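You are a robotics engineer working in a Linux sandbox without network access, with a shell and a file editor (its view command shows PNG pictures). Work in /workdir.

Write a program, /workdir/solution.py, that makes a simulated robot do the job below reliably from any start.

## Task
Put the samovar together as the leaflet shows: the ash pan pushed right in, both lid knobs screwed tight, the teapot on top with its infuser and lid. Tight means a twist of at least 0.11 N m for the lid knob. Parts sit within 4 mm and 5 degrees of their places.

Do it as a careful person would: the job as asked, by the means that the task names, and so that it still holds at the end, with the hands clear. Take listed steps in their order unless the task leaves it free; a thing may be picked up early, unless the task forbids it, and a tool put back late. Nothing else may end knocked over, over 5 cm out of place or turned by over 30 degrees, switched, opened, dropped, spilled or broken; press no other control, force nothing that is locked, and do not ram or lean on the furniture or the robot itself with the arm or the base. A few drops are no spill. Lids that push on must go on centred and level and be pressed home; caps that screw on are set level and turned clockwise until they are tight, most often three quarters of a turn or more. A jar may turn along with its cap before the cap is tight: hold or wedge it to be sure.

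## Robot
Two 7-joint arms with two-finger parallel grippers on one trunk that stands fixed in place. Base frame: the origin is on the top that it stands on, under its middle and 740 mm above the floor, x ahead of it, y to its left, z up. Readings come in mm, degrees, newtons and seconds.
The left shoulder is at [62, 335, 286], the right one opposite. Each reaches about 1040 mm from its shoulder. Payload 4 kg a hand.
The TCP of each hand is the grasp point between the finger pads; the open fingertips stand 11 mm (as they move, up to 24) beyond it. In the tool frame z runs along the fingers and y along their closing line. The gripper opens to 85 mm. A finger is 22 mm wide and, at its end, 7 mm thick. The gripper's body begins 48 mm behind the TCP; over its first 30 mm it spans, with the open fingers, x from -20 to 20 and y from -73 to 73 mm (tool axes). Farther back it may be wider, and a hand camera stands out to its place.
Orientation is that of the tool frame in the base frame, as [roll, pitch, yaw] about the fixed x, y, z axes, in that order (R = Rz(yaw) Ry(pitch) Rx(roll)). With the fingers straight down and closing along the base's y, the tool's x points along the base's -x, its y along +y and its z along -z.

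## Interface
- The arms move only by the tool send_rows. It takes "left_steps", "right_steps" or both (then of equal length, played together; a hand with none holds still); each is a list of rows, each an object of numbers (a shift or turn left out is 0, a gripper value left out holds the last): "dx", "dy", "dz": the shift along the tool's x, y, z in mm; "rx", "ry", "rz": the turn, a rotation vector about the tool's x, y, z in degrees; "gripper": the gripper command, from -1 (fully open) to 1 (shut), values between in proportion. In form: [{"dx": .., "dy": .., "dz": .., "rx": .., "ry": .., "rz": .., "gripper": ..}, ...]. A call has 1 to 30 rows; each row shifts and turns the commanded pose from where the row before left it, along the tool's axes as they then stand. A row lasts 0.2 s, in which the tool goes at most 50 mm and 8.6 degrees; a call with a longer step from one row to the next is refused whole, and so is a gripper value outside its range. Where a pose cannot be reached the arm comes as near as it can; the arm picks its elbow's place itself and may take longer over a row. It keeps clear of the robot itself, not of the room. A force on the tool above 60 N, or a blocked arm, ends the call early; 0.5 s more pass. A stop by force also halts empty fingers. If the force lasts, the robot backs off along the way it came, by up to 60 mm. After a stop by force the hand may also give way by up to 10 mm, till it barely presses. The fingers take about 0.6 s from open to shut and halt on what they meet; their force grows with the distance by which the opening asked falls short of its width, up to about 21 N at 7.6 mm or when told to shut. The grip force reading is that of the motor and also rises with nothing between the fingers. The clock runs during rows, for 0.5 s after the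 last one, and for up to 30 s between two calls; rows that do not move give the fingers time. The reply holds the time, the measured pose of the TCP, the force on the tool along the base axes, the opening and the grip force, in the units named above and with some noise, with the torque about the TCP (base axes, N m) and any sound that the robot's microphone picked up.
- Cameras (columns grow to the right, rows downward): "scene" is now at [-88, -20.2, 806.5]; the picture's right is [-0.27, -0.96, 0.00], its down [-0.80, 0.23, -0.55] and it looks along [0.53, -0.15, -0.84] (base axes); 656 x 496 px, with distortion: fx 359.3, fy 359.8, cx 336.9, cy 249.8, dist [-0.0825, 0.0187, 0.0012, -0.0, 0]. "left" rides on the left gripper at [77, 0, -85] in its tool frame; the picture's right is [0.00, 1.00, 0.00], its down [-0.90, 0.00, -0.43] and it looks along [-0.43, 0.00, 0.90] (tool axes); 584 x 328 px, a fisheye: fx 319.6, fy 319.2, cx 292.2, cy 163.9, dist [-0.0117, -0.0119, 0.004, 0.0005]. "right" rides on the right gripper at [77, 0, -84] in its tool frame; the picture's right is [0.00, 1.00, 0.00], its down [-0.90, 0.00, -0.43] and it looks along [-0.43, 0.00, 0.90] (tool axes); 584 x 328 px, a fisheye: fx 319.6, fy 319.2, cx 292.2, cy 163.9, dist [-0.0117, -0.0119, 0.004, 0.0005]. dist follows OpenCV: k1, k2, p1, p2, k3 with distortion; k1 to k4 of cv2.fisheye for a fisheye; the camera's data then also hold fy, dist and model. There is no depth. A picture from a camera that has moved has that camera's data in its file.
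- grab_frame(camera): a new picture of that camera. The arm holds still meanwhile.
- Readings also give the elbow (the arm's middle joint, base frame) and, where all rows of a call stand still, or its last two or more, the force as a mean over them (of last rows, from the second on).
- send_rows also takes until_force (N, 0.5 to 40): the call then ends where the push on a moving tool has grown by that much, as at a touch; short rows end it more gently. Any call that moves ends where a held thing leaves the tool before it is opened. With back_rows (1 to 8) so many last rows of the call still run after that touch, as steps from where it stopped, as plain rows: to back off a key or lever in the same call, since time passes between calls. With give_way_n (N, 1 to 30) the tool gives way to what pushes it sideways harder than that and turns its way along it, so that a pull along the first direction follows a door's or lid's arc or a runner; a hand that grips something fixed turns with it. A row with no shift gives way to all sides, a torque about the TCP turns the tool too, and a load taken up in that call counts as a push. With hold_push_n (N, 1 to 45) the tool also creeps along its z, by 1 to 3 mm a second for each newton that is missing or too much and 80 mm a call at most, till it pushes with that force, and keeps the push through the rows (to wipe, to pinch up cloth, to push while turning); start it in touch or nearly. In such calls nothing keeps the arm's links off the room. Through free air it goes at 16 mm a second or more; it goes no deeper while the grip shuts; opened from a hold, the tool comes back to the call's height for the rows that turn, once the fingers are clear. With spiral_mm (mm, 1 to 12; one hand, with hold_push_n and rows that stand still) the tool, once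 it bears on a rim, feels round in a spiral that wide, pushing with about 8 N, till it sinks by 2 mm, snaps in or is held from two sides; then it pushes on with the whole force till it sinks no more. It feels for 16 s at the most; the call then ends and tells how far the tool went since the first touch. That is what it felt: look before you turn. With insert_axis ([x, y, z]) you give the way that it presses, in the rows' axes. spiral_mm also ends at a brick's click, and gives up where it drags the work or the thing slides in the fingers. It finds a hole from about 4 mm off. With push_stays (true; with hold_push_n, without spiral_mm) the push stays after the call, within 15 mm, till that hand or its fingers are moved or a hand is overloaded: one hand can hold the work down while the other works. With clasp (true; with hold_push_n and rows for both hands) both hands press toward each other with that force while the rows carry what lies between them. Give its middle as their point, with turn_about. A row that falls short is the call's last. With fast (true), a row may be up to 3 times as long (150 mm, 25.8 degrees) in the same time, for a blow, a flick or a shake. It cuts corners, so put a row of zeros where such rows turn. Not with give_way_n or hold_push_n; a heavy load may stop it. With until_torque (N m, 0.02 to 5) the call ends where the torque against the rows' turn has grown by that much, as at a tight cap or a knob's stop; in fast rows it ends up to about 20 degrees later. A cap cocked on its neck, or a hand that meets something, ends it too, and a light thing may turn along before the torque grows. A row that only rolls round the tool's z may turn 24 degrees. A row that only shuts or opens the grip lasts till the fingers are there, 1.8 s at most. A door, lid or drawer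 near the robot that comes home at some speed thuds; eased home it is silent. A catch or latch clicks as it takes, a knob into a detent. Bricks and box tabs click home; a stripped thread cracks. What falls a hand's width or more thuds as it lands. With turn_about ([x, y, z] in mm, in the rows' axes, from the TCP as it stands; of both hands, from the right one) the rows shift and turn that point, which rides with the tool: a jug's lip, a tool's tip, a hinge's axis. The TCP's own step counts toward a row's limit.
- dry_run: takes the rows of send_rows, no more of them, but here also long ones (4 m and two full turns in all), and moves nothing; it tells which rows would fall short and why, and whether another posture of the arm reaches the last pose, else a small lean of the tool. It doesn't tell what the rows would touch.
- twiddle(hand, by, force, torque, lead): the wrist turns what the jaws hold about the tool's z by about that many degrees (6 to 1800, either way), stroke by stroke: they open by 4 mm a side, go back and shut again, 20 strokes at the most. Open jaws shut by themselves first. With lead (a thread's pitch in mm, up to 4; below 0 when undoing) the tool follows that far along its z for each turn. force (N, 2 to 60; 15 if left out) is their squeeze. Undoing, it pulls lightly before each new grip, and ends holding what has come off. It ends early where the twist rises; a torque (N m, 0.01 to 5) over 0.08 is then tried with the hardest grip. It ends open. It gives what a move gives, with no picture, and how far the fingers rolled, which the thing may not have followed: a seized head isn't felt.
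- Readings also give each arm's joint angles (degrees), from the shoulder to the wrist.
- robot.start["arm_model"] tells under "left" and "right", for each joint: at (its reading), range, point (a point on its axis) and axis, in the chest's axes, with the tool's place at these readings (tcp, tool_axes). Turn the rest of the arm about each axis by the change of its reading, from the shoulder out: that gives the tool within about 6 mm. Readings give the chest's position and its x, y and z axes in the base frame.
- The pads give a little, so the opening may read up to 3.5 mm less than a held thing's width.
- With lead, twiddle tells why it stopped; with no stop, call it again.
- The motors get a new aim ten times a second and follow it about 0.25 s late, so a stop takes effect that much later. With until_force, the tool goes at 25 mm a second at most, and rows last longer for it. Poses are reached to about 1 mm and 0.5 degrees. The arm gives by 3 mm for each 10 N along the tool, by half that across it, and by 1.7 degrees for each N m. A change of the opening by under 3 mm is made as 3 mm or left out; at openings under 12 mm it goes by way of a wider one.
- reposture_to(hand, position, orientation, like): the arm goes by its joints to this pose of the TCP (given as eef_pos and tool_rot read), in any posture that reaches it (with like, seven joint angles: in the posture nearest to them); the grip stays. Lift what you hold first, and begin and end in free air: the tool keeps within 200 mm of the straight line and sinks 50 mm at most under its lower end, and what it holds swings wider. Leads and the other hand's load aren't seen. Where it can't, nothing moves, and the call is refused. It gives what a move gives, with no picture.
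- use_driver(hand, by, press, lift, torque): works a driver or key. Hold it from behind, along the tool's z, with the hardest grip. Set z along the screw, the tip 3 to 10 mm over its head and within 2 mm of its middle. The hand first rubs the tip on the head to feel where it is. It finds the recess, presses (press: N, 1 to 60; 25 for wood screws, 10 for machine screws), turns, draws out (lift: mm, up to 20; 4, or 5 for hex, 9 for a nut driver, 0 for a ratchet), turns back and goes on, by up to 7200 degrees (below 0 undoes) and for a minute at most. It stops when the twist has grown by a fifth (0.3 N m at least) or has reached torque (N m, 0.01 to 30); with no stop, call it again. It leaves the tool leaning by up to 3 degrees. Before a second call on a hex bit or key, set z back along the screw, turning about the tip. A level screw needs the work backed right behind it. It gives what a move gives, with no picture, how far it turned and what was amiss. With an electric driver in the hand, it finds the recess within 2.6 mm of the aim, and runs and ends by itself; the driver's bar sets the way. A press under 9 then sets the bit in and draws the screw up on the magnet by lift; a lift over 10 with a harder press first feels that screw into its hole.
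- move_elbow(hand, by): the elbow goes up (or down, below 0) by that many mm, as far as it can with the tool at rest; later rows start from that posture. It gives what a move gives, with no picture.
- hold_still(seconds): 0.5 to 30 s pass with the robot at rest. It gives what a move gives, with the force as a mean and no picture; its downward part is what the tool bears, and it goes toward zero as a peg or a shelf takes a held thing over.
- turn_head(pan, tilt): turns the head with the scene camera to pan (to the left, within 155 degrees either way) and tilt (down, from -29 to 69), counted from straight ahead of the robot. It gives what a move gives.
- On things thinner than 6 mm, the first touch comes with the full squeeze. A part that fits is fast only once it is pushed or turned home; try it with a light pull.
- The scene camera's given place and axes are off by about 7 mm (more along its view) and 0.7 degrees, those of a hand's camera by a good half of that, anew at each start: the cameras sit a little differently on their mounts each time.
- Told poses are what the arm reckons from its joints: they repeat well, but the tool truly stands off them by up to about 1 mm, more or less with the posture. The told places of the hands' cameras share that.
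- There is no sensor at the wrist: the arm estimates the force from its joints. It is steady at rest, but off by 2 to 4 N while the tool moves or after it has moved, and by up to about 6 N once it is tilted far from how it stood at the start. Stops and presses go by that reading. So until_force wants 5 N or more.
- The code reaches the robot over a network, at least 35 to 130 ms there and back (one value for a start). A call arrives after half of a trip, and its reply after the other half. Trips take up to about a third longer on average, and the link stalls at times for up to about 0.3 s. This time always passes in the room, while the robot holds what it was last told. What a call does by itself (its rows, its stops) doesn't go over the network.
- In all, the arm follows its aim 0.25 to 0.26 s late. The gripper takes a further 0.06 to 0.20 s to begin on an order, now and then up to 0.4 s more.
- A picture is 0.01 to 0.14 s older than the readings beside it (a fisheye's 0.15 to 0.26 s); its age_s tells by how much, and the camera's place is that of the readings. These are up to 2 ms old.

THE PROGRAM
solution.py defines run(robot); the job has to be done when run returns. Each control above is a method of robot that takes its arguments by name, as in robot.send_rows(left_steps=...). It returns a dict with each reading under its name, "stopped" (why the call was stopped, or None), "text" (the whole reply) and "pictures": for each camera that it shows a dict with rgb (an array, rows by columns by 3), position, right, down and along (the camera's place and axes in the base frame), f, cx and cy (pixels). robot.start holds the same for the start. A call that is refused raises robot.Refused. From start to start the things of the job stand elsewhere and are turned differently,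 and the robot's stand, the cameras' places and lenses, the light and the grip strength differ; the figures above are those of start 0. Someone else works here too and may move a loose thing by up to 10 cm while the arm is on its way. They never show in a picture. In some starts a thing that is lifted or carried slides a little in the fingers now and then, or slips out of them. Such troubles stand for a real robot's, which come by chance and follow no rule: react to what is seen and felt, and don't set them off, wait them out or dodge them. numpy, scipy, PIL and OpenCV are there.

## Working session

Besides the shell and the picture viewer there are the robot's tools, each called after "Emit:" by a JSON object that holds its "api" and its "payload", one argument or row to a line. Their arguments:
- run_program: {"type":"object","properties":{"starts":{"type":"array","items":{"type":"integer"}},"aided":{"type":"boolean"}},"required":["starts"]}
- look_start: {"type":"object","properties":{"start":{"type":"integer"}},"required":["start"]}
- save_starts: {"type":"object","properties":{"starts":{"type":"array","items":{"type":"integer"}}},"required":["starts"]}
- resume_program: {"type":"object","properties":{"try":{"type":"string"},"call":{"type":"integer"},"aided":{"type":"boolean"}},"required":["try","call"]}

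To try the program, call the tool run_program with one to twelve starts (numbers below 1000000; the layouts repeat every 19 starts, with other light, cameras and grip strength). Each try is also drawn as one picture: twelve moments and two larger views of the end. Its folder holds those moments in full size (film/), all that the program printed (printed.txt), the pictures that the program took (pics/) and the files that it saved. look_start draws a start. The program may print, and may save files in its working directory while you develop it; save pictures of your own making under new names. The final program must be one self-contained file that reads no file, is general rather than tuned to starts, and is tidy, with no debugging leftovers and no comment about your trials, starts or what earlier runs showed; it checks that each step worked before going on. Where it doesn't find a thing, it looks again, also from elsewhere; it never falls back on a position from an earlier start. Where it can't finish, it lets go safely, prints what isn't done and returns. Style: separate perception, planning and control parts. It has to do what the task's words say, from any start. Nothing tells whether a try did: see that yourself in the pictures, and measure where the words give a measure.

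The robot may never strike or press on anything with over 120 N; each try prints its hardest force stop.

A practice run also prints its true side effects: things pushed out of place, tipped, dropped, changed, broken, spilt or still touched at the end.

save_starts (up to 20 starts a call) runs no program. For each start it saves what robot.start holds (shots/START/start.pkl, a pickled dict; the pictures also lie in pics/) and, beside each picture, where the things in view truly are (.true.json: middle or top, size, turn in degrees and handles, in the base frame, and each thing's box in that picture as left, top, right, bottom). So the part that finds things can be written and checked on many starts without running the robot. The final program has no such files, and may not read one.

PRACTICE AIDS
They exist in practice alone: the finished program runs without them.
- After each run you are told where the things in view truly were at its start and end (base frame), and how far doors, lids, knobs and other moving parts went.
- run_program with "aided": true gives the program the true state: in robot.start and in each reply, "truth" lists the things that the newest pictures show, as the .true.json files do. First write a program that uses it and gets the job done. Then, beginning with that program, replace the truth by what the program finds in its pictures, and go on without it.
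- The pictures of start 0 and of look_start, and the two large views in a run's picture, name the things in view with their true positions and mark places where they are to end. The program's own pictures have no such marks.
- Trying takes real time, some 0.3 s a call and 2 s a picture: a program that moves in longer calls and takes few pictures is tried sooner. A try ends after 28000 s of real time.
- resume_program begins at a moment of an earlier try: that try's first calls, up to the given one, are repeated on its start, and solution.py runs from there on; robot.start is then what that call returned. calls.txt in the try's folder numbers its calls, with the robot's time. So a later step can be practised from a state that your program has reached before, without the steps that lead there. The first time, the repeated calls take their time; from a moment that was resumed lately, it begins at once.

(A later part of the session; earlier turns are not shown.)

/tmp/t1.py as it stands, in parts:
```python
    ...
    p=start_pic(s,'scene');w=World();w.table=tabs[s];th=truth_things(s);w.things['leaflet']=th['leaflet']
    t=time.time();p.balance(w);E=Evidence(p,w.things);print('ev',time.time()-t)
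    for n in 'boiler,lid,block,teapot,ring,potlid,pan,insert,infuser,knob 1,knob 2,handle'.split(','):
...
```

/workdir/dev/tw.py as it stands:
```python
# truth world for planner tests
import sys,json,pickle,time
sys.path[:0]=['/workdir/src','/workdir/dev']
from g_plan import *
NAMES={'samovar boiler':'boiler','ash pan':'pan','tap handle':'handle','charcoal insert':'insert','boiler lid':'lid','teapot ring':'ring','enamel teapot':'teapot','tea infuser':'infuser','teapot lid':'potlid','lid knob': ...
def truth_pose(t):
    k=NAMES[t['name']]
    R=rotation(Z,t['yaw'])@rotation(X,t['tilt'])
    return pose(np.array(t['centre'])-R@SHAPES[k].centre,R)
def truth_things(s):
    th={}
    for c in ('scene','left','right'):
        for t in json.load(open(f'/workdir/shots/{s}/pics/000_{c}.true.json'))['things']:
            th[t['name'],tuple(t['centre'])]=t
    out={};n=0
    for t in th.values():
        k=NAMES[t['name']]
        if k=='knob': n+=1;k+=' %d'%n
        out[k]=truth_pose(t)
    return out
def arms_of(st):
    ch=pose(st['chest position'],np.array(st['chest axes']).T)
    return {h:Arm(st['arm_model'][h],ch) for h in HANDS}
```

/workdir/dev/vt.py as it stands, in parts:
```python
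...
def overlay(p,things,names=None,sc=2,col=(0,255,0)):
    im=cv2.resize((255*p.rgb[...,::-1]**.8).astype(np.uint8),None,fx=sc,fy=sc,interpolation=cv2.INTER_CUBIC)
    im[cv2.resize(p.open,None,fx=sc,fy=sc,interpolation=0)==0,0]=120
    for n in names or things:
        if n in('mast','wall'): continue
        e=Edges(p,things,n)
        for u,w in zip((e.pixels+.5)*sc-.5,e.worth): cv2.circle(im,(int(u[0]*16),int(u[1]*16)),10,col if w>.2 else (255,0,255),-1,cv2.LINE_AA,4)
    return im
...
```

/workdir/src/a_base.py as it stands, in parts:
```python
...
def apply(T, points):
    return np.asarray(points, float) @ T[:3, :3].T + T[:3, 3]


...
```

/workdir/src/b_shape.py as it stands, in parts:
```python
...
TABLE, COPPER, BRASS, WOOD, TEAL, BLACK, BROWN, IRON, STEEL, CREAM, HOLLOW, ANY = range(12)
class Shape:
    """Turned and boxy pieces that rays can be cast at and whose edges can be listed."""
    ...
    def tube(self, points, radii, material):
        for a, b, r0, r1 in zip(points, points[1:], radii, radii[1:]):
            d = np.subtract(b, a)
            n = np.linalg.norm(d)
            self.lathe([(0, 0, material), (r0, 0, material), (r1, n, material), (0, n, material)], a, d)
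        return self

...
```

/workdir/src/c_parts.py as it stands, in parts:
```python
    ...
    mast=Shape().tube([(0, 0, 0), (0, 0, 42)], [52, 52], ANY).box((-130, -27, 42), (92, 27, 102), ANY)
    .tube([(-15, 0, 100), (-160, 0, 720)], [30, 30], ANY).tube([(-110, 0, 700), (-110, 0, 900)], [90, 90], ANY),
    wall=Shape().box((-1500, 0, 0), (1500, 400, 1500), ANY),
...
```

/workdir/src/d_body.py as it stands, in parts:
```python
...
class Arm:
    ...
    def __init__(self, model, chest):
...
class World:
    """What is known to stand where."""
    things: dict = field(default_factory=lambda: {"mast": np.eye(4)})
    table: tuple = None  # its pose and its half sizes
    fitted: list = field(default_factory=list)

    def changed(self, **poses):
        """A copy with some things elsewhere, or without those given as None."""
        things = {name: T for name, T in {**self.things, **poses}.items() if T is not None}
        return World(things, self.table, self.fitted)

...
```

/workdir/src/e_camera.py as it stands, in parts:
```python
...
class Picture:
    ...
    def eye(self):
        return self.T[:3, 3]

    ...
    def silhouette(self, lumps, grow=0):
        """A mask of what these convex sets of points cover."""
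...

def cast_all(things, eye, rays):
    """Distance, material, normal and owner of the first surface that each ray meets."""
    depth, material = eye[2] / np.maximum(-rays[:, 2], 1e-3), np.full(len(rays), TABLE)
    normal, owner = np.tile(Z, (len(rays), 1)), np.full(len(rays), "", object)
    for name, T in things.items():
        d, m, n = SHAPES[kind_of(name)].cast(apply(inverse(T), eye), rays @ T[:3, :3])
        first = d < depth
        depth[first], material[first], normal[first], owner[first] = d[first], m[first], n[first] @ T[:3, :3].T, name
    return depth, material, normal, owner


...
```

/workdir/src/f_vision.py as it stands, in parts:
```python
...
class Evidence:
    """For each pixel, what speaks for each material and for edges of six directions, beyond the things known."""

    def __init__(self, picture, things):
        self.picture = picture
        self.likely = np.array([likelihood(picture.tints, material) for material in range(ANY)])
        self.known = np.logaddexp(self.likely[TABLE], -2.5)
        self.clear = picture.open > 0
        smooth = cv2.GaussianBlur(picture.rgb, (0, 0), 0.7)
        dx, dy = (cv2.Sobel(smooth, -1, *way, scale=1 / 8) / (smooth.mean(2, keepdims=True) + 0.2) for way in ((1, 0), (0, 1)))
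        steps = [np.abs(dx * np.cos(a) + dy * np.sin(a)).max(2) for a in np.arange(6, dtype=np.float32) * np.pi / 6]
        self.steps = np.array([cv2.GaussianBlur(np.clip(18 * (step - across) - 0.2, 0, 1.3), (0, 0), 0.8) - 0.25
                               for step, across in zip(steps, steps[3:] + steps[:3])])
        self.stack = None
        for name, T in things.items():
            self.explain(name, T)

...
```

View /tmp/m.png

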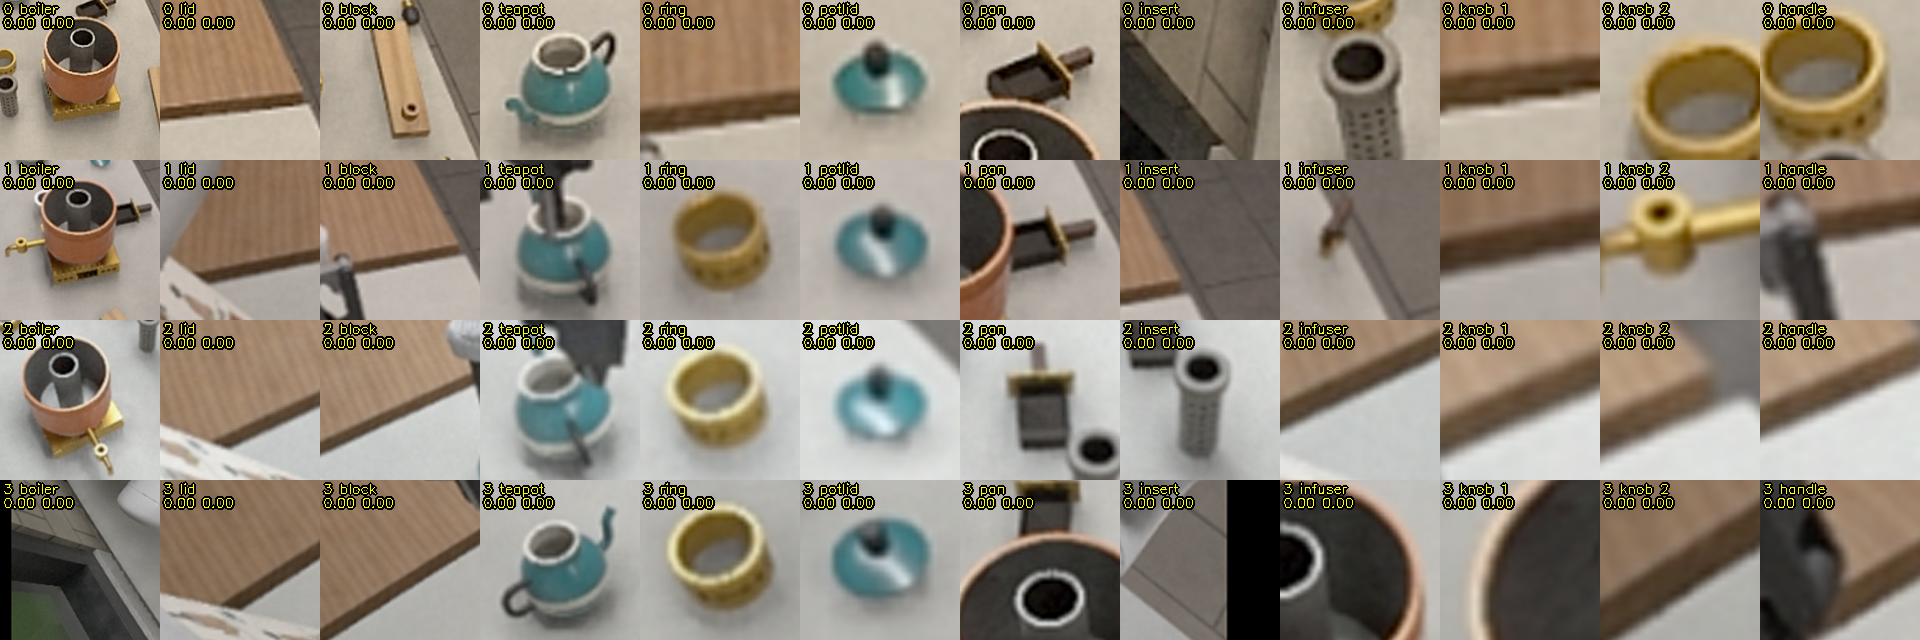

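```bash
cd /workdir && python3 - <<'E'
def sub(p,*pairs):
    p='/workdir/src/'+p;s=open(p).read()
    for a,b in pairs:
        assert a in s,a
        s=s.replace(a,b)
    open(p,'w').write(s)
open('/workdir/dev/ed.py','w').write('''def sub(p,*pairs):
    p=p if p[0]=='/' else '/workdir/src/'+p;s=open(p).read()
    for a,b in pairs:
        assert s.count(a)==1,(s.count(a),a)
        s=s.replace(a,b)
    open(p,'w').write(s)
''')
sub('c_parts.py',('[30, 30], ANY).tube([(-110, 0, 700), (-110, 0, 900)], [90, 90], ANY),','[30, 30], ANY),\n    head=Shape().tube([(-110, 0, 700), (-110, 0, 900)], [90, 90], ANY),'))
sub('d_body.py',('{"mast": np.eye(4)}','{"mast": np.eye(4), "head": np.eye(4)}'))
sub('e_camera.py',('''    for name, T in things.items():
        d, m, n''','''    for name, T in in_sight(things):
        d, m, n'''),('def cast_all(','''def in_sight(things):
    return [(name, T) for name, T in things.items() if name not in ("head", "wall")]


def cast_all('''))
sub('f_vision.py',('def __init__(self, picture, things):\n        self.picture','def __init__(self, picture, world):\n        self.picture'),
('        self.clear = picture.open > 0\n','''        T, half = world.table
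        top = apply(T, np.mgrid[-1:1:40j, -1:1:40j, 0:1].reshape(3, -1).T * [*(half - 8), 0])
        self.clear = picture.open & picture.silhouette([top]) > 0
'''),('''        for name, T in things.items():
            self.explain''','''        for name, T in in_sight(world.things):
            self.explain'''))
sub('/workdir/dev/vt.py',("('mast','wall')","('mast','wall','head')"))
sub('/tmp/t1.py',('Evidence(p,w.things)','Evidence(p,w)'))
E
python3 /tmp/t1.py 0 1 2 3 4 5 6 7| cut -c1-100
```

```text
Traceback (most recent call last):
  File "<stdin>", line 30, in <module>
  File "<stdin>", line 2, in sub
FileNotFoundError: [Errno 2] No such file or directory: '/workdir/src//workdir/dev/vt.py'
Traceback (most recent call last):
  File "/tmp/t1.py", line 6, in <module>
    t=time.time();p.balance(w);E=Evidence(p,w.things);print('ev',time.time()-t)
                                 ~~~~~~~~^^^^^^^^^^^^
  File "/workdir/src/f_vision.py", line 135, in __init__
    T, half = world.table
              ^^^^^^^^^^^
AttributeError: 'dict' object has no attribute 'table'
```

View /tmp/m.png

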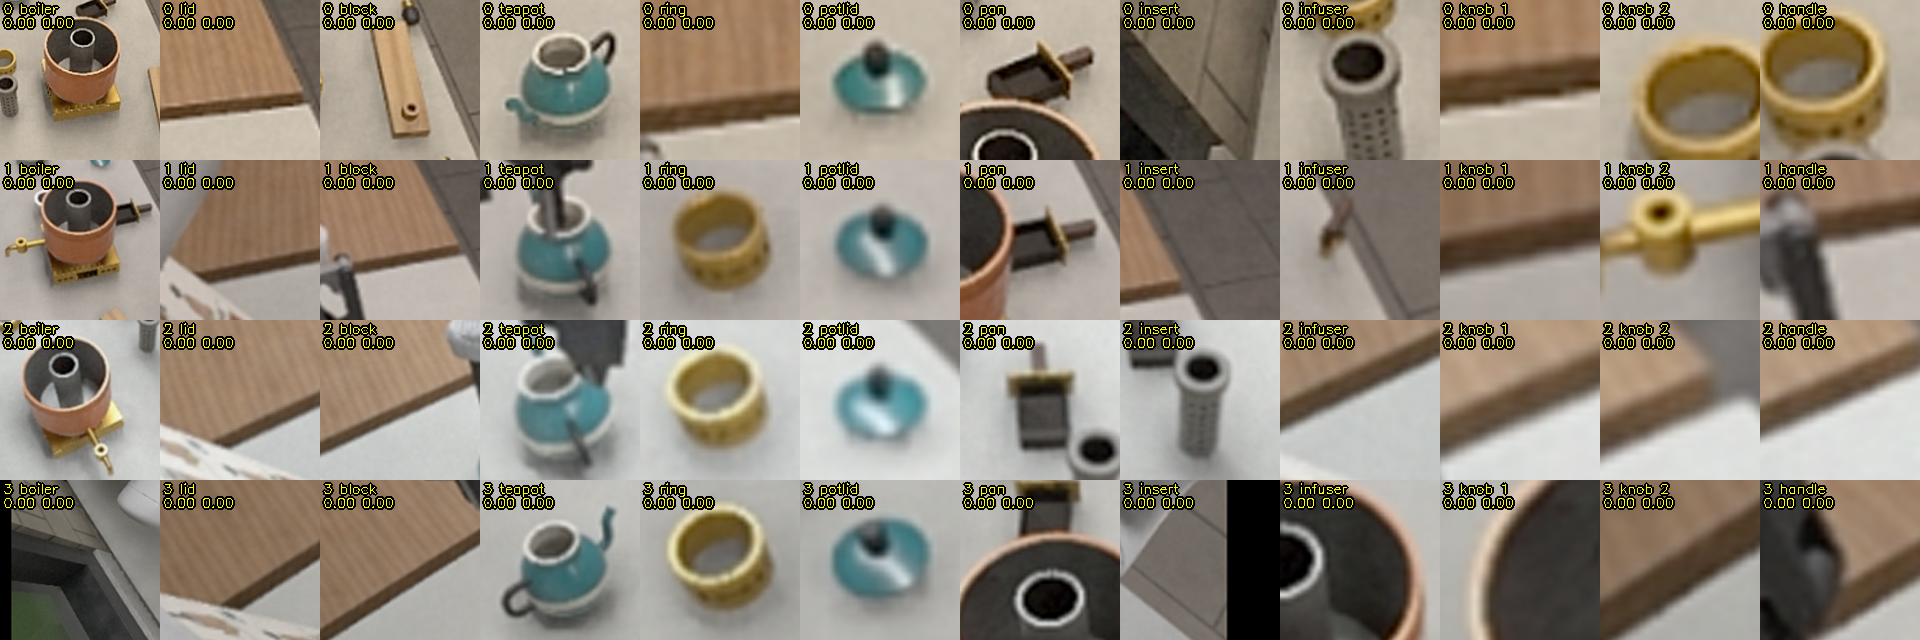

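```bash
cd /workdir && PYTHONPATH=dev python3 - <<'E'
from ed import sub
sub('/workdir/dev/vt.py',("('mast','wall')","('mast','wall','head')"))
sub('/tmp/t1.py',('Evidence(p,w.things)','Evidence(p,w)'))
E
python3 /tmp/t1.py 0 1 2 3 4 5 6 7| cut -c1-100
```

```text
ev 0.3583810329437256
0 boiler 3 [ 4328.   -28. -1848.] t 1.72 0.06 1.00 0.71 0.84 [ 3. -5. -0.]
0 lid 2 [2711. 2707.] t 0.39 0.03 1.00 0.89 0.86 [ 7. -4. -0.]
0 block 3 [1221.  -50. -237.] t 0.68 0.02 1.00 0.92 0.90 [ 5. -2. -0.]
0 teapot 2 [862. -52.] t 0.58 0.03 1.00 0.82 0.97 [ 7. -5. -0.]
0 ring 4 [540. 510.  43.] t 0.10 0.02 1.00 0.77 0.86 [ 3. -5. -0.]
0 potlid 3 [ 256. -179. -180.] t 0.08 0.01 1.00 0.90 0.87 [ 6. -6. -1.]
0 pan 4 [541. 168. 139.] t 1.16 0.03 0.92 0.79 0.77 [ 4. -5. -0.]
0 insert 4 [373.  77.  48.] t 0.11 0.02 1.00 0.86 0.97 [ 6. -5. -0.]
0 infuser 4 [44. 33. 17.] t 0.09 0.02 1.00 0.27 0.76 [-375. -133.   15.]
0 knob 1 4 [159.  96.  77.] t 0.37 0.01 1.00 0.92 0.85 [ 4. -2. -1.]
0 knob 2 4 [96. 88. 50.] t 0.36 0.01 1.00 0.56 0.71 [-46.  44.  -1.]
0 handle 4 [20. 15. 11.] t 0.25 0.01 1.00 0.42 0.57 [641.  41.  -1.]
ev 0.3103938102722168
1 boiler 3 [ 3613.  -640. -3046.] t 1.70 0.05 1.00 0.60 0.82 [-42. -41.  -0.]
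1 lid 1 [2598.] t 0.21 0.03 1.00 0.81 0.84 [ 8. -1. -0.]
1 block 4 [1513.  -43.  -66.] t 0.97 0.02 1.00 0.79 0.89 [ 6.  3. -0.]
1 teapot 2 [ 442. -119.] t 0.61 0.02 0.66 0.74 0.97 [ 5. -4. -0.]
1 ring 4 [542. 539. -80.] t 0.10 0.02 1.00 0.81 0.90 [ 4. -4. -0.]
1 potlid 4 [ 293. -252. -307.] t 0.09 0.02 1.00 0.82 0.86 [-0.  0. -1.]
1 pan 4 [ 546.   37. -352.] t 1.19 0.03 0.77 0.81 0.80 [ 1.  1. -0.]
1 insert 4 [ -57. -268. -326.] t 0.13 0.02 1.00 0.80 0.94 [ 8.  3. -0.]
1 infuser 4 [ 20.  -2. -64.] t 0.17 0.02 0.76 0.28 0.51 [-408. -110.   -1.]
1 knob 1 4 [213. 110.  80.] t 0.40 0.02 1.00 0.95 0.86 [ 6.  5. -1.]
1 knob 2 4 [80. 45. 41.] t 0.39 0.01 1.00 0.34 0.77 [ 113. -119.   -1.]
1 handle 4 [46. 31. 29.] t 0.24 0.02 0.52 0.73 0.58 [307. 251.  -1.]
ev 0.2937946319580078
2 boiler 4 [3442.   96. -500.] t 2.13 0.05 1.00 0.62 0.83 [24. 53.  0.]
2 lid 2 [1891. 1888.] t 0.38 0.03 1.00 0.90 0.78 [ 9. -7. -0.]
2 block 4 [1318.   22. -256.] t 0.86 0.02 1.00 0.90 0.90 [  9. -10.   0.]
2 teapot 2 [268. -40.] t 0.57 0.02 0.39 0.73 0.96 [18. -7. -0.]
2 ring 4 [366. 363. -12.] t 0.10 0.02 1.00 0.77 0.79 [12. -7. -0.]
2 potlid 4 [ 250. -204. -208.] t 0.09 0.01 1.00 0.83 0.82 [ 19. -12.  -1.]
2 pan 4 [809. 266.  93.] t 1.02 0.02 1.00 0.75 0.84 [ 14. -10.  -0.]
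2 insert 4 [ 306.   68. -306.] t 0.12 0.02 1.00 0.86 0.96 [13. -9. -0.]
2 infuser 4 [ 97.  58. -54.] t 0.09 0.02 1.00 0.11 0.92 [-816. -458.   -1.]
2 knob 1 4 [166. 149. 131.] t 0.36 0.01 1.00 0.44 0.80 [-450. -186.   -1.]
2 knob 2 4 [149.  89.  72.] t 0.39 0.01 1.00 0.81 0.77 [  9. -11.  -1.]
2 handle 4 [121. 115.  42.] t 0.21 0.01 1.00 0.84 0.72 [  9. -12.  -1.]
ev 0.2785525321960449
3 boiler 4 [3845.   99. -848.] t 2.02 0.05 1.00 0.61 0.80 [  8. -76.   0.]
3 lid 1 [3154.] t 0.21 0.03 1.00 0.91 0.93 [ 11. -17.  -0.]
3 block 3 [1285.  -41. -356.] t 0.66 0.02 1.00 0.89 0.90 [ 13. -21.   0.]
3 teapot 3 [918.  96. -81.] t 0.86 0.02 1.00 0.79 0.96 [ 25. -16.  -0.]
3 ring 4 [436. 435.  76.] t 0.14 0.02 1.00 0.88 0.81 [ 17. -15.  -0.]
3 potlid 3 [ 381.  100. -204.] t 0.07 0.01 1.00 0.86 0.89 [ 20. -16.  -1.]
3 pan 4 [652. 260. 141.] t 1.10 0.03 0.84 0.66 0.75 [ 20. -19.  -0.]
3 insert 4 [ 262.  106. -228.] t 0.13 0.02 1.00 0.89 0.98 [ 19. -20.  -0.]
3 infuser 4 [124. 101.  51.] t 0.10 0.02 0.95 0.10 0.90 [-840. -463.   -1.]
3 knob 1 4 [152. 132. 131.] t 0.41 0.01 0.89 0.39 0.87 [-527. -151.   -1.]
3 knob 2 4 [148. 132. 131.] t 0.40 0.01 0.89 0.37 0.87 [-507. -169.   -1.]
3 handle 4 [170. 103.  37.] t 0.24 0.02 1.00 0.71 0.76 [ 13. -21.  -1.]
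ev 0.28798937797546387
4 boiler 4 [3883.   64.   49.] t 1.94 0.05 1.00 0.66 0.82 [63. 70. -0.]
4 lid 2 [3122. 3113.] t 0.36 0.03 1.00 0.88 0.92 [ 6. 10. -0.]
4 block 4 [1180.   23.  -88.] t 0.84 0.02 1.00 0.90 0.84 [ 5. 10.  0.]
4 teapot 2 [ 681. -110.] t 0.54 0.03 0.80 0.80 0.96 [ 9. 13. -0.]
4 ring 4 [440. 438.  25.] t 0.09 0.01 1.00 0.82 0.89 [ 7. 12. -0.]
4 potlid 4 [ 248. -124. -182.] t 0.09 0.01 1.00 0.79 0.85 [ 8. 13. -1.]
4 pan 4 [ 633.  338. -281.] t 0.97 0.03 1.00 0.81 0.85 [ 7. 11. -0.]
4 insert 4 [ 220.  137. -177.] t 0.12 0.02 1.00 0.88 0.98 [ 6. 10. -0.]
4 infuser 4 [ 91.  89. -27.] t 0.11 0.02 1.00 0.13 0.90 [-609. -579.   -1.]
4 knob 1 4 [200. 152. 150.] t 0.38 0.01 1.00 0.42 0.82 [-393. -355.  -17.]
4 knob 2 4 [152. 125.  97.] t 0.46 0.02 0.88 0.16 0.84 [-485. -252.  -17.]
4 handle 4 [146. 136. 106.] t 0.25 0.01 1.00 0.36 0.77 [-279. -309.   -1.]
ev 0.33064937591552734
5 boiler 4 [4888.   98. -541.] t 1.84 0.06 1.00 0.61 0.84 [ 29. -80.  -0.]
5 lid 2 [2047. 2005.] t 0.37 0.03 1.00 0.85 0.76 [ 8. -6. -0.]
5 block 4 [1568.    5. -238.] t 0.86 0.02 1.00 0.90 0.91 [10. -4.  0.]
5 teapot 2 [626. -50.] t 0.59 0.02 0.78 0.80 0.97 [11. 10. -0.]
5 ring 4 [529. 521. -59.] t 0.09 0.02 1.00 0.82 0.89 [11.  4. -0.]
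5 potlid 4 [336. 335. -20.] t 0.09 0.02 1.00 0.88 0.87 [12.  5. -1.]
5 pan 4 [ 586.  480. -135.] t 1.10 0.04 0.74 0.84 0.83 [ 8.  2. -0.]
5 insert 4 [260. 224.  94.] t 0.21 0.04 1.00 0.95 0.94 [ 8. -2. -0.]
5 infuser 4 [114.  52.  49.] t 0.11 0.02 0.94 0.17 0.83 [-920. -173.   -1.]
5 knob 1 4 [145. 139.  92.] t 0.38 0.02 1.00 0.88 0.80 [12. -4. -1.]
5 knob 2 4 [211. 139.  92.] t 0.38 0.02 1.00 0.83 0.85 [13. -5. -1.]
5 handle 4 [198.  99.  20.] t 0.32 0.01 1.00 0.86 0.80 [13.  0. -1.]
ev 0.41797494888305664
6 boiler 4 [ 3334.  -351. -1373.] t 1.95 0.05 1.00 0.64 0.83 [29. 46. -0.]
6 lid 2 [1862. 1852.] t 0.37 0.03 1.00 0.89 0.79 [-8. -4. -0.]
6 block 4 [1154.  -35.  -59.] t 0.90 0.02 1.00 0.90 0.86 [-7. -5.  0.]
6 teapot 2 [860. -15.] t 0.56 0.03 1.00 0.81 0.98 [ -3. -10.  -0.]
6 ring 4 [462. 459. -12.] t 0.09 0.01 1.00 0.90 0.89 [ -7. -10.  -0.]
6 potlid 4 [ 274.   32. -140.] t 0.09 0.01 1.00 0.79 0.86 [ -4. -12.  -1.]
6 pan 4 [775.  74. -33.] t 1.13 0.03 1.00 0.79 0.89 [-5. -9. -0.]
6 insert 4 [ 376. -302. -310.] t 0.13 0.02 1.00 0.86 0.96 [-6. -7. -0.]
6 infuser 4 [132. 110. 110.] t 0.11 0.02 1.00 0.15 0.93 [-768. -467.   -1.]
6 knob 1 4 [163. 124. 106.] t 0.41 0.01 1.00 0.54 0.82 [-286. -368.  -17.]
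6 knob 2 4 [124. 106. 105.] t 0.42 0.01 0.83 0.48 0.86 [-499. -146.  -17.]
6 handle 4 [119. 117.  37.] t 0.27 0.01 1.00 0.17 0.85 [-607. -197.   -1.]
ev 0.3035261631011963
7 boiler 3 [ 4435.  -787. -1665.] t 1.45 0.05 1.00 0.79 0.81 [-2. -0. -0.]
7 lid 2 [3583. 3581.] t 0.37 0.03 1.00 0.91 0.95 [ 3. -3. -0.]
7 block 4 [1338.  117.  113.] t 0.81 0.02 1.00 0.92 0.89 [ 2. -1. -0.]
7 teapot 2 [819.  71.] t 0.53 0.03 1.00 0.76 0.97 [-7.  1. -0.]
7 ring 4 [ 528.  525. -129.] t 0.08 0.01 1.00 0.88 0.82 [-1. -2. -0.]
7 potlid 3 [ 128. -219. -245.] t 0.07 0.01 0.39 0.80 0.91 [-7.  1. -1.]
7 pan 4 [742. 267. 206.] t 0.98 0.03 1.00 0.79 0.86 [-1.  2. -0.]
7 insert 4 [408.  89.  56.] t 0.12 0.03 1.00 0.95 0.97 [-2. -1. -0.]
7 infuser 4 [138. 118.  43.] t 0.10 0.02 1.00 0.10 0.88 [-654. -619.   -1.]
7 knob 1 4 [164. 142. 137.] t 0.37 0.01 1.00 0.28 0.81 [-561. -159.   -1.]
7 knob 2 4 [142. 141. 137.] t 0.37 0.01 1.00 0.98 0.83 [ 2.  1. -1.]
7 handle 4 [155. 129.  47.] t 0.26 0.01 0.97 0.38 0.80 [-257. -169.   -1.]
```

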